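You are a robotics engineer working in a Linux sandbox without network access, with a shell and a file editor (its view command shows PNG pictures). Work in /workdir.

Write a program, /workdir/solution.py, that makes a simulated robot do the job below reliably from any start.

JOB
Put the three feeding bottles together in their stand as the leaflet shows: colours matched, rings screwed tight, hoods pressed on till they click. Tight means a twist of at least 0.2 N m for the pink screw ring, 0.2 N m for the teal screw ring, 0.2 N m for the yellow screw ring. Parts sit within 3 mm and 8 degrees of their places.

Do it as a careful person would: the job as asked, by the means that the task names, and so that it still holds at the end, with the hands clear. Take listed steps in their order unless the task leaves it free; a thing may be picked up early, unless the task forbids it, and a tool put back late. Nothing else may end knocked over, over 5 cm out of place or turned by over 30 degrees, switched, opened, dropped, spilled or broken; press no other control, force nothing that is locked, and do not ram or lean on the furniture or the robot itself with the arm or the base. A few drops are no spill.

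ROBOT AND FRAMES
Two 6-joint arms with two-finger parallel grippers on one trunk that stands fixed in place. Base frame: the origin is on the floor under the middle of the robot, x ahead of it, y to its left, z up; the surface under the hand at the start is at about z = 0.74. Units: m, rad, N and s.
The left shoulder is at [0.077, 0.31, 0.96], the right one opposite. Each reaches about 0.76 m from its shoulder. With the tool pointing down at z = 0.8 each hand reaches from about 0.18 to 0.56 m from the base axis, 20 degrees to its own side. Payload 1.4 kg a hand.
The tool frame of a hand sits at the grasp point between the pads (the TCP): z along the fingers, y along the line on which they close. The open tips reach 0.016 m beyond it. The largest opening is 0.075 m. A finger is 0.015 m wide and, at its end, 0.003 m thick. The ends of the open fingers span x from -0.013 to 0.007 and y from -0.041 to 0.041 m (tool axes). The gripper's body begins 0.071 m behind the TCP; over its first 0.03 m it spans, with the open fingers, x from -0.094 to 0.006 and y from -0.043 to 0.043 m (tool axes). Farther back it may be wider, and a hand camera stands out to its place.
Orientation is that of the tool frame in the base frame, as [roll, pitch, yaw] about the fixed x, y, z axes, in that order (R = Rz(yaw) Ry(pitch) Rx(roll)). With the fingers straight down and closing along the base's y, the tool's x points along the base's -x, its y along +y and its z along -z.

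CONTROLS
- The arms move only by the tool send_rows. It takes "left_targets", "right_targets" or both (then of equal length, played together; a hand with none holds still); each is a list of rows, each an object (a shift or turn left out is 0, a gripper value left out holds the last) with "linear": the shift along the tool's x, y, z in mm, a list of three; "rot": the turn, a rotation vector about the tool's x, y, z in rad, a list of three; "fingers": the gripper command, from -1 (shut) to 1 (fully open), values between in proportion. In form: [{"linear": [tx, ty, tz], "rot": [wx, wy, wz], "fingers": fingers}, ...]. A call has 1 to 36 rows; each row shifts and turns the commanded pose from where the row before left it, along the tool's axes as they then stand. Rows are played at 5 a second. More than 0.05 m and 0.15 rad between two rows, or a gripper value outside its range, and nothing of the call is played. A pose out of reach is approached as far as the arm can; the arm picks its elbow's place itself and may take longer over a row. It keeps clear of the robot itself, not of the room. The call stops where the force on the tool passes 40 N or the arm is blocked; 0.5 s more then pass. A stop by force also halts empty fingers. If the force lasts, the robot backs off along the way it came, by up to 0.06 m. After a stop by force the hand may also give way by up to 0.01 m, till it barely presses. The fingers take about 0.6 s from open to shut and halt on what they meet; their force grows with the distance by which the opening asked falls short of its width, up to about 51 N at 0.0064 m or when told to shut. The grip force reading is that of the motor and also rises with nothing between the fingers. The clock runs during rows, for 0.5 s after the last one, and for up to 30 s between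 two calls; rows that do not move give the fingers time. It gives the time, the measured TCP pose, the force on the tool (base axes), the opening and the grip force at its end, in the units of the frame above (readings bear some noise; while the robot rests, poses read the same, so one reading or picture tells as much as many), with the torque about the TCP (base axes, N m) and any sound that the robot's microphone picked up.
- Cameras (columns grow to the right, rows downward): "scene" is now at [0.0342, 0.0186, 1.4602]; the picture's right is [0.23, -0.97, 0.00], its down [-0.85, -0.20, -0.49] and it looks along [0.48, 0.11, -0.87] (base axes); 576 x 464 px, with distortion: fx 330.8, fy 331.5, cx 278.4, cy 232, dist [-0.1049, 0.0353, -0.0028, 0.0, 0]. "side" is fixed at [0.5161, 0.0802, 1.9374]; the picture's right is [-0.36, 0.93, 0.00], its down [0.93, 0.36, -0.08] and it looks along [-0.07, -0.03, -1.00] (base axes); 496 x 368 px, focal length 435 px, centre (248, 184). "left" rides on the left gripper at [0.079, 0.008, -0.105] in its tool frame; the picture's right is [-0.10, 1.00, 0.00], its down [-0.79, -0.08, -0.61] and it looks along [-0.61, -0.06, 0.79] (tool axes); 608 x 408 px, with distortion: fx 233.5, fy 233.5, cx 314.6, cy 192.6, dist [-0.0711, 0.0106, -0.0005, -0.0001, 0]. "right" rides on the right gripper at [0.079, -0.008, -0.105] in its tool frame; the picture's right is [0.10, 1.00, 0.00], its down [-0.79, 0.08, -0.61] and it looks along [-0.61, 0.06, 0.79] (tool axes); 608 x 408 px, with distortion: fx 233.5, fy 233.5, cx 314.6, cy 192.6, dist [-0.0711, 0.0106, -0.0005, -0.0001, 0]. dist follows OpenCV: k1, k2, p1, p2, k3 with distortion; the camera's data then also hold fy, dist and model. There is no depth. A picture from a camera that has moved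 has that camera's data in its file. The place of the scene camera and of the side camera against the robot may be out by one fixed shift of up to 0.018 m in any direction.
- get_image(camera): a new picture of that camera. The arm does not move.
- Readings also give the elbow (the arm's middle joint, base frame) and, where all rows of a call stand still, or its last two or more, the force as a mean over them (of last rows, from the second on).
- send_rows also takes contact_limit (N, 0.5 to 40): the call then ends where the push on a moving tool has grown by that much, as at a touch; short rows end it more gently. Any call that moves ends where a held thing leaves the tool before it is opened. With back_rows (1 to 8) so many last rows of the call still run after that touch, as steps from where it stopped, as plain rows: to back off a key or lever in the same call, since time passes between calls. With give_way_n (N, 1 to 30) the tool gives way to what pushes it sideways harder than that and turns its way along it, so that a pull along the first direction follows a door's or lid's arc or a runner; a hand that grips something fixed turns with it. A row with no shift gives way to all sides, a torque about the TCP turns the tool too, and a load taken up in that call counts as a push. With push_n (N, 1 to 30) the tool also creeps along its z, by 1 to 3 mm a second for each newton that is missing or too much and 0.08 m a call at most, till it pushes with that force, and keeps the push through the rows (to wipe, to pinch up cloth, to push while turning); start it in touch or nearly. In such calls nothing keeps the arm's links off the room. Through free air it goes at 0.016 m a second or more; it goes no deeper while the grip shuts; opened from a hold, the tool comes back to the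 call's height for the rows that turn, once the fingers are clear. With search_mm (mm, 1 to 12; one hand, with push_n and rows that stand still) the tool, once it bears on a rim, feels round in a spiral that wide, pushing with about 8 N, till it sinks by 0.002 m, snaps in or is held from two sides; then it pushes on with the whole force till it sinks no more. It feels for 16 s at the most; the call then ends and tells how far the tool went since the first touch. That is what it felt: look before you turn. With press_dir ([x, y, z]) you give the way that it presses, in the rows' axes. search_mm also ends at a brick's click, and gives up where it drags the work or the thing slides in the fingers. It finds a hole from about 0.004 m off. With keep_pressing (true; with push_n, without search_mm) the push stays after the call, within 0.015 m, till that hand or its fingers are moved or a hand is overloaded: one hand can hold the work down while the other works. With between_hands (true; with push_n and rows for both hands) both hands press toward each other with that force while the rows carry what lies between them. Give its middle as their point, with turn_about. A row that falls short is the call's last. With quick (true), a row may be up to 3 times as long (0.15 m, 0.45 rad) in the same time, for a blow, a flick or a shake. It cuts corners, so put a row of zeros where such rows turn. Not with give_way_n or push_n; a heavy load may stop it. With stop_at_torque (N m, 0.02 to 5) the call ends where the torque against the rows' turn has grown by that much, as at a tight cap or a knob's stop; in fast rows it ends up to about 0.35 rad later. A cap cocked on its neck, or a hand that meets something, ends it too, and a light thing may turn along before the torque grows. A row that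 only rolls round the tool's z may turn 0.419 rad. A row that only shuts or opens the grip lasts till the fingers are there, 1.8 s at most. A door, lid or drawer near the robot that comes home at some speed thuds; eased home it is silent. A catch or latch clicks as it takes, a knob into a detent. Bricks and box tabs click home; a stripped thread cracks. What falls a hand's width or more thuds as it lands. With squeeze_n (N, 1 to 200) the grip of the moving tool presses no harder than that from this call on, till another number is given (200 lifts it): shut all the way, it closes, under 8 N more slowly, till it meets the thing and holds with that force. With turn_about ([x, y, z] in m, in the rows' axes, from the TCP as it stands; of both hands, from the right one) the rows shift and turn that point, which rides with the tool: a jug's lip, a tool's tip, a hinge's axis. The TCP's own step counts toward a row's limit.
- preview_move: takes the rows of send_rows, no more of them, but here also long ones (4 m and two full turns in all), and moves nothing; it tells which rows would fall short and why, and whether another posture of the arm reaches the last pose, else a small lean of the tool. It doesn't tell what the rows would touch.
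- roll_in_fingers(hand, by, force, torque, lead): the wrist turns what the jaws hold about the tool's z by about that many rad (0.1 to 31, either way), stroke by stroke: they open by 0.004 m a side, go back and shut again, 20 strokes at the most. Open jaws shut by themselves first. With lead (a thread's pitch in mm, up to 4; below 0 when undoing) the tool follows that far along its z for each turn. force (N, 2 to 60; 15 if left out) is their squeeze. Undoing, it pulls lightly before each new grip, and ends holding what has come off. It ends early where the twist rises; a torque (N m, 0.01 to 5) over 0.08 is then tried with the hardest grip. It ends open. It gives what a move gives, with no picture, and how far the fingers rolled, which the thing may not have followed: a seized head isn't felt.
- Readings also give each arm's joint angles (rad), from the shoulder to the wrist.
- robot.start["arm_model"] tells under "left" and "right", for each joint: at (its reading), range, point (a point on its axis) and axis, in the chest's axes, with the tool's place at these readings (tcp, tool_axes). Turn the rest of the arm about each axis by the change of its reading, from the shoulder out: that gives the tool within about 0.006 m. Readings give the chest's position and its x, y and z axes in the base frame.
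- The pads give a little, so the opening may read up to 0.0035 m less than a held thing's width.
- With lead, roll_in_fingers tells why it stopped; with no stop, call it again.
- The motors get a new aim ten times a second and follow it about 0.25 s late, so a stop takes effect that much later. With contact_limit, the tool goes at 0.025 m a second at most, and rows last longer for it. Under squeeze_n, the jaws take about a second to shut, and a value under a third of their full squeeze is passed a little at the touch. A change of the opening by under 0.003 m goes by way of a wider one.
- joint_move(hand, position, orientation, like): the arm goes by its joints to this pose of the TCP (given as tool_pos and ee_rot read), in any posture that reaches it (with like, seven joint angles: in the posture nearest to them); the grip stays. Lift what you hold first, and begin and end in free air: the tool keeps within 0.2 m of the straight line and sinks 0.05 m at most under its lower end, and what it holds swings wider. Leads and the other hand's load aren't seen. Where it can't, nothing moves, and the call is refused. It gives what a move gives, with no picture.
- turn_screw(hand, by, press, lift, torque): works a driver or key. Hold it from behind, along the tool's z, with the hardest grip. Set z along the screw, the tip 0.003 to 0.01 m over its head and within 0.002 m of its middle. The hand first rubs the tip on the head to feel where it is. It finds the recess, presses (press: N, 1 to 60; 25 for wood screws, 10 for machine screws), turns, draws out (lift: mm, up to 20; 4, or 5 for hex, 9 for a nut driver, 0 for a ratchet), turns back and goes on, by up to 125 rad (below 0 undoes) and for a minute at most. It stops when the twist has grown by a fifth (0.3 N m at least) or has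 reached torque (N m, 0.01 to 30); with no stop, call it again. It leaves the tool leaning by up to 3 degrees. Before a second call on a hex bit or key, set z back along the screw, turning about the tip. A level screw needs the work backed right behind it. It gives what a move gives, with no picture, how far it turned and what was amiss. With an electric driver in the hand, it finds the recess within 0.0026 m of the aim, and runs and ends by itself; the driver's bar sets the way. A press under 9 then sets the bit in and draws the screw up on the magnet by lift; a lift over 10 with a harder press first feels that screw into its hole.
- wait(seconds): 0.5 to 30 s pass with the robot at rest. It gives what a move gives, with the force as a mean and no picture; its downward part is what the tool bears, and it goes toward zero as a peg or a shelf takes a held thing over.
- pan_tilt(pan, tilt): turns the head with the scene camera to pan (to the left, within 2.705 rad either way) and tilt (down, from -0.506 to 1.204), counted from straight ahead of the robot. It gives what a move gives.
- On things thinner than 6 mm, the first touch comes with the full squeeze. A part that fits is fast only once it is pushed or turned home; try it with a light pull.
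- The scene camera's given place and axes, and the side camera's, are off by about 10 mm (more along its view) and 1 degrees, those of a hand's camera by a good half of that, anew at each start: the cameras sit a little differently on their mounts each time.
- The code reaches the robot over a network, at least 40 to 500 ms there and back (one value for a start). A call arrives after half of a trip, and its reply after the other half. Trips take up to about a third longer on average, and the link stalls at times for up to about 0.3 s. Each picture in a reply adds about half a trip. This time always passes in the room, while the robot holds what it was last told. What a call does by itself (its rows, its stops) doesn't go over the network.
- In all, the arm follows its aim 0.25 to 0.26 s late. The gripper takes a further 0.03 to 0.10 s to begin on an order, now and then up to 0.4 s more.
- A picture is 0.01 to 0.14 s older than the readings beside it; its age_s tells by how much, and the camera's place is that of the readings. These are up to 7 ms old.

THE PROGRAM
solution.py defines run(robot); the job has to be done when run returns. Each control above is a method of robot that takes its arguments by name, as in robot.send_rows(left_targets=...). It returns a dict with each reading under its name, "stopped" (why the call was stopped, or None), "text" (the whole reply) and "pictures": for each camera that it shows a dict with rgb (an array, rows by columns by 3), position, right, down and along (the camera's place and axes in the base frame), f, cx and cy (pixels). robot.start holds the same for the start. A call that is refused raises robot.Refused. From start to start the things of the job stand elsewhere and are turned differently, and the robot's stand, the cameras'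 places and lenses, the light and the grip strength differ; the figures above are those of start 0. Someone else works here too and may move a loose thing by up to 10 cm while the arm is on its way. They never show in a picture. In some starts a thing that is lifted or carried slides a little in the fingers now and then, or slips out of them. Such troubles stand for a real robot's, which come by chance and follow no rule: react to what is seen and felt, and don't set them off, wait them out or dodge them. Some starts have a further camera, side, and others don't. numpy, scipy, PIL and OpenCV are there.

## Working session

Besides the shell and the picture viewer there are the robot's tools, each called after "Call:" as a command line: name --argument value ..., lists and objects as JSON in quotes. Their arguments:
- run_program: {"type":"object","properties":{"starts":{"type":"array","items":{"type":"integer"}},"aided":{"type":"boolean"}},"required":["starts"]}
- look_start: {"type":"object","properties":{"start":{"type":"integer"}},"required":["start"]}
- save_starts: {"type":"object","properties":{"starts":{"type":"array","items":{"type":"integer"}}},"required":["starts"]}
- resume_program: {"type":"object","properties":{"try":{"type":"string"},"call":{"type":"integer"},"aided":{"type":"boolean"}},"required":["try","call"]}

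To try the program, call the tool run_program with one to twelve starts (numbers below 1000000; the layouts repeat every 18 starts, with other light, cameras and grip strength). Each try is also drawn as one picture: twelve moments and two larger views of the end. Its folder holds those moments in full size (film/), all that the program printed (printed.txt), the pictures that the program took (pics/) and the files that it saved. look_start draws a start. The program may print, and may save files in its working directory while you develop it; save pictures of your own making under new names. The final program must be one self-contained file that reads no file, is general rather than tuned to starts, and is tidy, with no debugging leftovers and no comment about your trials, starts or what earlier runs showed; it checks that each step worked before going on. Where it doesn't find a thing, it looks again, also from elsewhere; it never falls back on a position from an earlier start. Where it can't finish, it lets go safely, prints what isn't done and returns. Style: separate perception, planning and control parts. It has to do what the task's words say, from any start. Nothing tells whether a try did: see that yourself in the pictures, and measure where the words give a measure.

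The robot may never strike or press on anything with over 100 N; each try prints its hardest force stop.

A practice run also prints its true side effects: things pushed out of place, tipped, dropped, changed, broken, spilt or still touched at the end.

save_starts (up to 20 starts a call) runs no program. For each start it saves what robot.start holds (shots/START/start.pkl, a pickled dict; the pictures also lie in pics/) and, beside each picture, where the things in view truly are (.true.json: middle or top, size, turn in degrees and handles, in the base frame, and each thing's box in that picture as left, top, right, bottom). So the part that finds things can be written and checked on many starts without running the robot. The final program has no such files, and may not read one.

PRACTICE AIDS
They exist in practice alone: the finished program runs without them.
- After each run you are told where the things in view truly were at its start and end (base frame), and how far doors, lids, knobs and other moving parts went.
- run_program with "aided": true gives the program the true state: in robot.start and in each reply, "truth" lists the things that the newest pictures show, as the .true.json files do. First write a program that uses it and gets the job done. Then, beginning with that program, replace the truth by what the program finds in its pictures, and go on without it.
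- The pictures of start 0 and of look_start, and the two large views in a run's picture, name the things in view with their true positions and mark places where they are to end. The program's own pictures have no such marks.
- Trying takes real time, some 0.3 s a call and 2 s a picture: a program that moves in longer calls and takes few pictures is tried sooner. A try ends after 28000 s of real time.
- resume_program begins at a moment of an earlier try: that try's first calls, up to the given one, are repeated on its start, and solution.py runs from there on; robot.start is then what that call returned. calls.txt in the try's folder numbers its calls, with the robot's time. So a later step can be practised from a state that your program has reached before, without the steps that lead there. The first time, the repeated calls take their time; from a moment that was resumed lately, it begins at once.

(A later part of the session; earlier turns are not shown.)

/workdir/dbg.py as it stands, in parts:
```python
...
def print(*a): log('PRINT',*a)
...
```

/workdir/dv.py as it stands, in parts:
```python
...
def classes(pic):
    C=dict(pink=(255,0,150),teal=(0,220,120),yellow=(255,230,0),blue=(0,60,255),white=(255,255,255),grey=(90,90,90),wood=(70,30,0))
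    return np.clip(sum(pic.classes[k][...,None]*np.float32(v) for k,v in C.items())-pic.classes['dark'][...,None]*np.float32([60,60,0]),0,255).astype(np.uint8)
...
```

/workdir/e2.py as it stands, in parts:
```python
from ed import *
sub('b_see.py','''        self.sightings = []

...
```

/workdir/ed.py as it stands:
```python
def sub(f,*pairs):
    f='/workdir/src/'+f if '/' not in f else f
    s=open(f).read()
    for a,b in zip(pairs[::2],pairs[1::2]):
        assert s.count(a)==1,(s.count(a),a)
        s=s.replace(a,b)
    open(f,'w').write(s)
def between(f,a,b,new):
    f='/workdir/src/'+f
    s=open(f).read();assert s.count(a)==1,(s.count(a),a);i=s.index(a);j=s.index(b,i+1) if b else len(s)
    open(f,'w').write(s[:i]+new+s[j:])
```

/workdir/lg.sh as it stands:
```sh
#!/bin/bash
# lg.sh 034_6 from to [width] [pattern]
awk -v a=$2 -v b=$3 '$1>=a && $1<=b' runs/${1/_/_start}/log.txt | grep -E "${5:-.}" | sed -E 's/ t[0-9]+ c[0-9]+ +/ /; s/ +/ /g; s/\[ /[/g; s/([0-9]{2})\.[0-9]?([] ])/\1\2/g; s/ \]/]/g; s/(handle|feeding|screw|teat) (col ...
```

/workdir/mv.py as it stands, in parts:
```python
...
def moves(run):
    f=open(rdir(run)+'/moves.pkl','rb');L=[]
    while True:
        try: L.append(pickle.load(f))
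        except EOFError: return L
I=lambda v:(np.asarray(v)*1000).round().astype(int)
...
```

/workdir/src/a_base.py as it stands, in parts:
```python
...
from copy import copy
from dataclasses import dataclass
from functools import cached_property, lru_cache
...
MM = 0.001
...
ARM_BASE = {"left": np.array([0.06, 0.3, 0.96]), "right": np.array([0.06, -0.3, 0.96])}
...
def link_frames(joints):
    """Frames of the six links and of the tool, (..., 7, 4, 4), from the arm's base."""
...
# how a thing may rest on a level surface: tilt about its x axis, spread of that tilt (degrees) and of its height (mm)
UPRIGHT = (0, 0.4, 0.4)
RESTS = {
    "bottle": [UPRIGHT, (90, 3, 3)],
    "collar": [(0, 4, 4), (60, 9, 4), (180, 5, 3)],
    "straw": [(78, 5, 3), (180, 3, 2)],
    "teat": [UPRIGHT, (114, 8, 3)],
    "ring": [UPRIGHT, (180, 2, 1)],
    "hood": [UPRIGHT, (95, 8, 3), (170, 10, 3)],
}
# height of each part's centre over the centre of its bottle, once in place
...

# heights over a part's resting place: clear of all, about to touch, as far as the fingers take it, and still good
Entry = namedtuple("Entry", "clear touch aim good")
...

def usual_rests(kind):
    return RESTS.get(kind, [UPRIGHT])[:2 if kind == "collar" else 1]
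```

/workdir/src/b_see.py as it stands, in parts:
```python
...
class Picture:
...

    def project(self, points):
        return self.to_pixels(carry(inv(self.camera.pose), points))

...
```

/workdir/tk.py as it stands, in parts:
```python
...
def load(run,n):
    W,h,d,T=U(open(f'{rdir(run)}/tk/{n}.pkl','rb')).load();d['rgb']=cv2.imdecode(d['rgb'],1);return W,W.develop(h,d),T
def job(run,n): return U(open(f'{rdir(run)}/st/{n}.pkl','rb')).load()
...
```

```bash
cd /workdir && cat mv.py; cat tk.py; cat sh.py; ls runs/036_start51 runs/036_start51/film | head -40; grep -h "left the tool" runs/*/log.txt | cut -c1-200; ls runs
```

```text
from tk import *
def moves(run):
    f=open(rdir(run)+'/moves.pkl','rb');L=[]
    while True:
        try: L.append(pickle.load(f))
        except EOFError: return L
I=lambda v:(np.asarray(v)*1000).round().astype(int)
if __name__=='__main__':
    import sys
    for n,h,st,r0,c0,leads,C,r1,F in moves(sys.argv[1]):
        if int(sys.argv[2])<=n<=int(sys.argv[3]): print(n,h[0],[s for s in st if s in('settle','travel','glide','grip','open','push')][0],'q',(r1/DEG).round().astype(int),'mv',I(r1-r0).clip(-99,99),'lag',I(C[-1]-r1),*(['L',I(leads[0]),I(leads[1])] if len(sys.argv)>4 else []))
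import os;os.environ['OPENBLAS_NUM_THREADS']='1'
import pickle,glob,cv2,numpy as np,sol as S
from sol import *
from dv import grid,showfit,overlay,classes
np.set_printoptions(precision=1,suppress=True,linewidth=200)
class U(pickle.Unpickler):
    def persistent_load(s,i):
        if i[0]=='pic':
            p=Picture.__new__(Picture);p.focal,p.centre,p.size=i[1:4];p.valid=np.unpackbits(i[4])[:p.size.prod()].reshape(p.size[::-1]).astype(bool);return p
        return None if i[0]=='robot' else getattr(S,i[1]) if i[0]=='class' else SHAPES[i[1]] if i[0]=='shape' else []
def rdir(run): return glob.glob('/workdir/runs/'+run.replace('_','_start'))[0]
def calls(run,d='tk'): return sorted(int(f[:-4]) for f in os.listdir(rdir(run)+'/'+d))
def load(run,n):
    W,h,d,T=U(open(f'{rdir(run)}/tk/{n}.pkl','rb')).load();d['rgb']=cv2.imdecode(d['rgb'],1);return W,W.develop(h,d),T
def job(run,n): return U(open(f'{rdir(run)}/st/{n}.pkl','rb')).load()
def true(p,T):
    L=[t for t in T if t['name'].split()[-1]==p.kind and (t['name'].split()[0] not in COLOURS or t['name'].split()[0]==p.colour)]
    if not L: return None
    t=min(L,key=lambda t:norm(p.position-t['centre']));return shift(t['centre'])@spin(Z,t['yaw']*DEG)@spin(X,t['tilt']*DEG)
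import sys,glob,cv2
from dv import grid
# sh.py run cols scale [crop=x0,y0,x1,y1] calls...
run,cols,sc=sys.argv[1],int(sys.argv[2]),float(sys.argv[3]);a=sys.argv[4:];c=(0,0,9999,9999)
if ',' in a[0]: c=tuple(map(int,a.pop(0).split(',')))
d=glob.glob('/workdir/runs/'+run.replace('_','_start'))[0]
grid([cv2.imread(f'{d}/ov/{n}.jpg')[c[1]:c[3],c[0]:c[2],::-1] for n in a],cols,sc=sc)
runs/036_start51:
log.txt
moves.pkl
ov
pics
printed.txt
solution.py
st
tk
233 t459 c100    ! {'stopped in row 4 (left hand)': 'the held thing left the tool; the commanded pose is now the measured one'}
233 t459 c100 PRINT The straw of the yellow bottle: stopped in row 4 (left hand): the held thing left the tool; the commanded pose is now the measured one
762 t2385 c605    ! {'stopped in row 5 (left hand)': 'the held thing left the tool; the commanded pose is now the measured one'}
459 t1349 c442    ! {'stopped in row 3 (right hand)': 'the held thing left the tool; the commanded pose is now the measured one'}
376 t1284 c407    ! {'heard': 'thud, thud', 'stopped in row 21 (right hand)': 'the held thing left the tool; the commanded pose is now the measured one'}
002_start4
003_start0
004_start0
004_start14
005_start0
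006_start14
007_start14
008_start14
009_start14
010_start14
011_start14
012_start14
013_start14
014_start14
015_start14
016_start14
017_start14
018_start14
019_start14
020_start14
021_start14
022_start14
023_start14
024_start14
025_start14
026_start14
027_start14
028_start14
029_start14
030_start14
031_start18
031_start19
031_start20
031_start21
031_start22
031_start23
031_start24
031_start25
031_start26
032_start27
032_start28
032_start29
032_start30
032_start31
032_start32
032_start33
032_start34
032_start35
033_start14
033_start5
034_start14
034_start5
034_start6
035_start0
035_start11
035_start14
035_start2
035_start5
035_start6
036_start37
036_start38
036_start39
036_start40
036_start41
036_start43
036_start44
036_start45
036_start47
036_start49
036_start51
036_start52ls: cannot access 'runs/036_start51/film': No such file or directory
```

```bash
cd /workdir && cat > t41.py <<'E'
from mv import *
import sys
for run,k in (('036_51',376),('036_44',459),('036_38',762)):
  for n,h,st,r0,c0,leads,C,r1,F in moves(run):
    if n==k:
        P=link_frames(C)[:,-1,:3,3]+ARM_BASE[h]
        print(run,st,len(C));print(I(P[::2]).tolist());print('end',I(link_frames(r1)[-1,:3,3]+ARM_BASE[h]))
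E
python3 t41.py; ./lg.sh 036_44 452 500 200; python3 sh.py 036_51 2 1 379 383 365 375
```

```text
036_51 ['set_down', 'hover', 'go', 'travel', 'follow'] 41
[[740, -79, 805], [739, -80, 817], [738, -76, 835], [731, -68, 855], [723, -58, 878], [711, -48, 872], [708, -38, 941], [712, -40, 1026], [702, -30, 1087], [647, 10, 1082], [586, 39, 1089], [521, 56, 1091], [453, 61, 1087], [386, 54, 1076], [323, 36, 1059], [301, 32, 1003], [299, 30, 950], [306, 52, 919], [308, 83, 867], [310, 103, 826], [310, 103, 809]]
end [ 674   -7 1082]
036_44 ['work', 'assemble', 'pick', 'glide', 'follow'] 8
[[712, -222, 780], [712, -224, 787], [712, -226, 795], [714, -228, 805]]
end [ 712 -220  773]
036_38 ['put_on', 'hover', 'go', 'travel', 'follow'] 5
[[470, 309, 966], [457, 302, 946], [453, 300, 939]]
end [454 299 943]
452 settle 2 [-1.7 -0. -3.2] F [-0.9 0.5 0.3] 
457 MOVED teat [492 -311 764] t0 [488 -311 764] t0 close_on settle glide
457 settle 5 [0.9 0.6 0.9] F [-0.9 -0.3 0.8] 
458 MOVED ring [412 -311 754] t0 [408 -311 754] t0 close_on grip set_fingers
458 grip 0.039 [2.8 0.3 -0.]
459 ! {'stopped in row 3 (right hand)': 'the held thing left the tool; the commanded pose is now the measured one'}
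459 PRINT The straw of the pink bottle: the blue straw slipped out of the fingers
459 FIND ['blue straw']
460 MOVED vent straw [675 -205 755] t79 [293 -293 1188] t46 park go travel
462 look scene 19 d bad blue_straw(0.9 0.52 0.4 0)
463 MOVED vent straw [293 -293 1188] t46 [243 54 956] t91 sweep go travel
464 look right 11 d [0.2 -0.1 -0.] bad teal_collar(1.0 0.28 0.2 0)
465 MOVED vent straw [243 54 956] t91 [448 -23 971] t88 sweep go travel
466 look right 11 d [0.2 0.2 0.2] bad
467 MOVED vent straw [448 -23 971] t88 [501 -199 944] t81 sweep go travel
468 look right 5 d [-0.1 0.1 -0.5] bad
469 MOVED vent straw [501 -199 944] t81 [482 -201 966] t72 sweep go travel
470 look right 3 d [0.1 -0.3 0.2] bad
471 MOVED vent straw [482 -201 966] t72 [521 -251 994] t117 sweep go travel
472 look right 5 d [0.8 -0.6 -0.3] bad
473 MOVED vent straw [521 -251 994] t117 [443 -56 1028] t121 sweep go travel
474 look right 11 d [-0.3 0.4 -0.3] bad yellow_collar(0.9 0.33 0.3 1)
475 MOVED vent straw [443 -56 1028] t121 [289 -291 1184] t48 park go travel
477 look left 18 d [-0. -0.1 -0.8] bad
479 look left 6 d [0.1 -0.1 0.3] bad
481 look left 2 d [0.5 0.3 0.4] bad
483 look left 1 d [0.2 0.3 0.3] bad
485 look left 4 d [-0.1 -0. 0.1] bad
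487 look left 6 d [-0.6 -0.3 0.2] bad
487 TASK straw [712 -323 754] y23 t77 true [721 -315 753] y29 t76 -> pink
489 MOVED vent straw [289 -291 1184] t48 [752 -243 820] t93 look_at go travel
491 look right 1 d [0.2 -0. 0.7] bad
492 MOVED vent straw [752 -243 820] t93 [780 -170 753] t76 pick open set_fingers
494 look right 2 d [0.2 -0. -0.3] bad
494 pick right straw [713 -323 753] y24 t77 true [721 -315 753] y29 t76 site 2 cost 18 tilt 44 incl 36 [-8. 76 -45 15 0. 57]
496 settle 2 [0.9 -1.1 2.9] F [1.3 -0.5 0.5] 
499 settle 3 [0.2 0.2 -1.5] F [-5.4 1. 2.5] 
500 grip 0.0256 [0.1 0.2 0.1]
```

View /workdir/v/a.png

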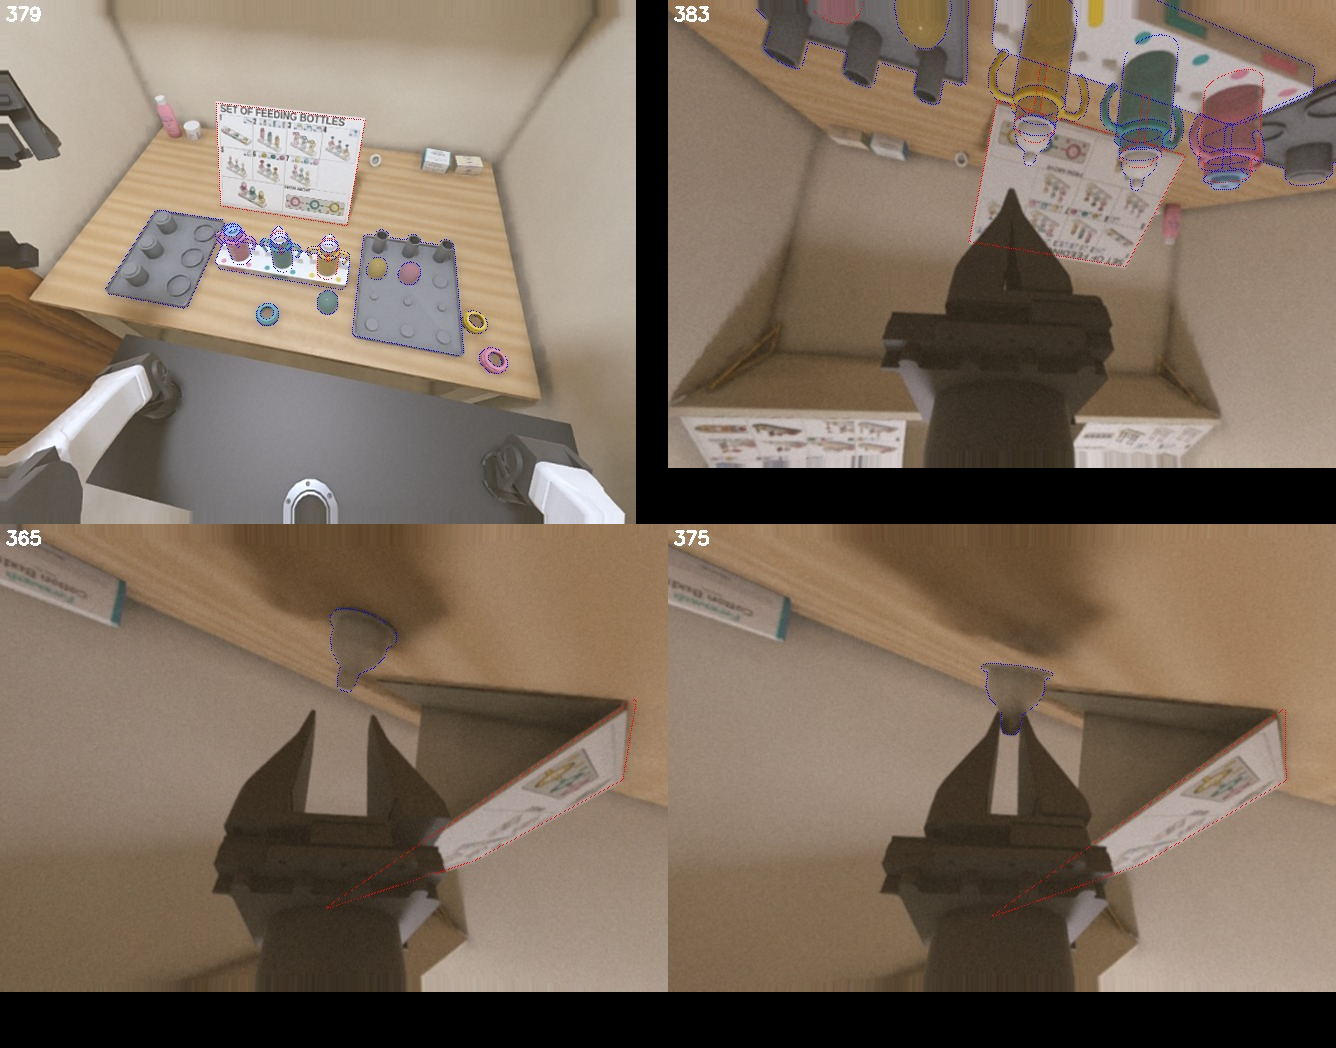

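```bash
cd /workdir && ./lg.sh 036_44 800 900 200 "stroke|twisted|handles|PRINT|seat|put"; python3 - <<'E'
from tk import *
j=job('036_44',459);print(j.link.readings['right_finger_gap'],j.link.readings['right_grip_force'])
j=job('036_51',376);print(j.link.readings['right_finger_gap'],j.link.readings['right_grip_force'])
j=job('036_38',762);print(j.link.readings['left_finger_gap'],j.link.readings['left_grip_force'])
for r,n in (('036_44',464),('036_51',381)):
    W,p,T=load(r,n);print(W.grippers['right'].shape.points[:8,1]*2000)
E
```

```text
808 put done ring [547 258 872] y83 t0 true [550 262 873] y74 t0
810 seat True 0.94 ring [547 257 872] y83 t0 true [550 262 873] y74 t0
811 handles 1.1 true [550 262 825] y92 t0
819 stroke left 157 deg N 16 tilt 24 true [550 262 873] y74 t0 true [550 262 808] y-110 t0
824 twisted 157 (False,) before 0 true [550 262 872] y-83 t0 true [550 262 808] y-112 t0 true [549 138 754] y-89 t0
830 handles 19 true [550 262 825] y91 t0
836 stroke left 59 deg N 19 tilt 11 [-0.5 -0.9] true [550 263 872] y-83 t0 true [550 262 808] y-112 t0
841 twisted 59 (False,) before -5 true [550 262 871] y-143 t0 true [550 262 808] y-112 t0 true [549 138 754] y-89 t0
842 handles 0.2 true [550 262 825] y90 t0
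849 stroke left 59 deg N 19 tilt 11 [-0.5 -0.9] true [550 262 871] y-143 t0 true [550 262 808] y-112 t0
854 twisted 59 (False,) before 36 true [550 263 870] y158 t0 true [550 263 808] y-112 t0 true [549 137 754] y-89 t0
855 handles -0.2 true [550 262 825] y90 t0
859 stroke left 157 deg N 16 tilt 24 true [550 263 871] y158 t0 true [550 263 808] y-112 t0
864 twisted 157 (False,) before 94 true [551 263 869] y1 t0 true [551 263 808] y-114 t0 true [549 137 754] y-89 t0
867 handles -2.9 true [551 262 825] y88 t0
872 stroke left 157 deg N 16 tilt 24 true [550 263 869] y1 t0 true [550 263 808] y-114 t0
877 twisted 157 (False,) before 249 true [551 263 868] y-156 t0 true [551 263 808] y-178 t0 true [549 137 754] y-89 t0
878 handles -66 true [551 264 825] y25 t0
885 stroke left 59 deg N 20 tilt 11 [-0. 1.] true [551 264 868] y-156 t0 true [551 263 808] y-178 t0
890 twisted 35 (True,) before 342 true [550 263 867] y169 t0 true [550 263 808] y165 t0 true [549 138 754] y-89 t0
891 handles -84 true [550 263 825] y7 t0
900 stroke left 59 deg N 19 tilt 11 [-0.5 -0.9] true [550 263 867] y169 t0 true [550 263 808] y165 t0
0.0348 14.5
0.0 0.0
0.0315 0.0
[-35.5 -40.5 -35.5 -40.5 -35.5 -42.7 -35.5 -42.7]
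[-0.5 -5.5 -0.5 -5.5 -0.5 -7.7 -0.5 -7.7]
```

```bash
cd /workdir && ./lg.sh 036_44 824 832 200; ls runs/036_start44/ov | sort -n | awk '$1+0>=824 && $1+0<=843'; python3 sh.py 036_44 2 0.9 825 827 829 842
```

```text
824 twisted 157 (False,) before 0 true [550 262 872] y-83 t0 true [550 262 808] y-112 t0 true [549 138 754] y-89 t0
825 look left 12 d [0.2 1.1 1.] bad
827 look left 11 d [0.2 0.1 0.] bad
829 look left 11 d [-0.4 0.1 -0.6] bad
830 handles 19 true [550 262 825] y91 t0
832 look left 11 d [-0.2 -1.7 0.4] bad
825.jpg
827.jpg
829.jpg
832.jpg
842.jpg
```

View /workdir/v/a.png

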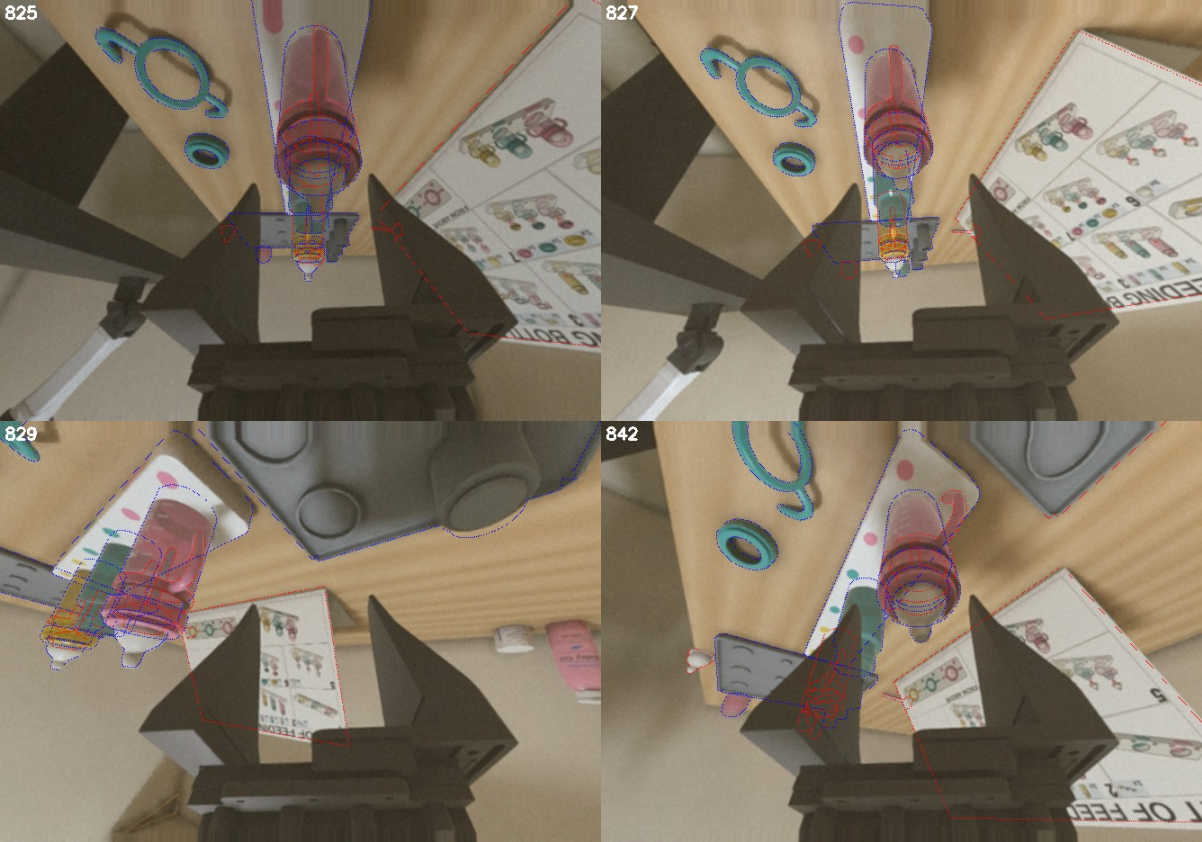

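```bash
cd /workdir && cp -r src src_036 && cat ed.py && cat > e1.py <<'E'
from ed import *
sub('a_base.py','from dataclasses import dataclass','from dataclasses import dataclass, replace',
'''    "collar": [(0, 4, 4), (60, 9, 4), (180, 5, 3)],
    "straw": [(78, 5, 3), (180, 3, 2)],
    "teat": [UPRIGHT, (114, 8, 3)],
    "ring": [UPRIGHT, (180, 2, 1)],
    "hood": [UPRIGHT, (95, 8, 3), (170, 10, 3)],
}''','''    "collar": [(0, 4, 4), (60, 9, 4), (180, 5, 3)],
    "straw": [(78, 5, 3), (180, 3, 2)],
    "teat": [UPRIGHT, PROPPED, (114, 8, 3)],
    "ring": [UPRIGHT, PROPPED, (180, 6, 2)],
    "hood": [UPRIGHT, PROPPED, (95, 8, 3), (170, 10, 3)],
}''',
'UPRIGHT = (0, 0.4, 0.4)\n','UPRIGHT, PROPPED, PERCHED = (0, 0.4, 0.4), (20, 10, 3), (0, 12, 6)\n')
between('a_base.py',"# heights over a part's resting place",'def usual_rests','''# heights over a part's resting place: clear of all, about to touch, as far as the fingers take it, and still good;
# and how far aside it is tried again if it catches
Entry = namedtuple("Entry", "clear touch aim good aside")
ENTRIES = {kind: Entry(*np.array(lengths) * MM) for kind, lengths in {
    "bottle": (40, 29, -3, 11, 3.2), "collar": (45, 27, 2, 14, 0), "straw": (84, 30, 14, 24, 5),
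    "teat": (28, 15, 1, 7, 2.5), "ring": (60, 17, 0, 5, 2.2), "hood": (48, 9, -1, 3, 2.5)}.items()}


''')
sub('b_see.py','''    def project(self, points):
        return self.to_pixels''','''    def showing(self, classes):
        """A light copy with other colour classes."""
        other = copy(self)
        other.classes = classes
        return other

    def project(self, points):
        return self.to_pixels''')
E
grep -n "Sighting\|sightings\|\.rgb" src/*.py dv.py | cut -c1-150
```

```text
def sub(f,*pairs):
    f='/workdir/src/'+f if '/' not in f else f
    s=open(f).read()
    for a,b in zip(pairs[::2],pairs[1::2]):
        assert s.count(a)==1,(s.count(a),a)
        s=s.replace(a,b)
    open(f,'w').write(s)
def between(f,a,b,new):
    f='/workdir/src/'+f
    s=open(f).read();assert s.count(a)==1,(s.count(a),a);i=s.index(a);j=s.index(b,i+1) if b else len(s)
    open(f,'w').write(s[:i]+new+s[j:])
src/b_see.py:46:        self.rgb = cv2.remap(rgb, u, v, cv2.INTER_CUBIC, borderMode=cv2.BORDER_REPLICATE)
src/b_see.py:48:        smooth = cv2.GaussianBlur(self.rgb.astype(np.float32), (0, 0), 0.7)
src/b_see.py:277:        self.sightings, self.tried_grasps = [], []
src/b_see.py:289:        self.known, self.misses, self.sightings = True, 0, []
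src/b_see.py:538:Sighting = namedtuple("Sighting", "picture others pose")
src/b_see.py:622:        thing.sightings = thing.sightings[-3:] + [Sighting(picture, fit.others, inv(picture.camera.pose) @ thing.pose)]
src/b_see.py:820:        sightings = [Sighting(picture, self.backdrop(picture, absent), inv(picture.camera.pose) @ thing.pose)]
src/b_see.py:823:            sightings += thing.sightings
src/b_see.py:824:        old, new = (sum(explained(sighting, pose)[0] for sighting in sightings) for pose in (thing.pose, guess.pose))
src/b_see.py:825:        if explained(sightings[0], guess.pose)[1] < 0.12 or thing.known and new < 1.05 * old + 10:
src/b_see.py:841:        for picture, _, pose in tray.sightings:
src/b_see.py:848:            tray.sightings = [sighting._replace(pose=sighting.pose @ half_turn) for sighting in tray.sightings]
dv.py:20:    im=cv2.resize(pic.rgb,None,fx=sc,fy=sc,interpolation=cv2.INTER_CUBIC);tc=np.linalg.inv(pic.camera.pose)
dv.py:35:    im=cv2.resize(cv2.getRectSubPix(pic.rgb,size,tuple(map(float,u))),None,fx=sc,fy=sc,interpolation=cv2.INTER_CUBIC)
```

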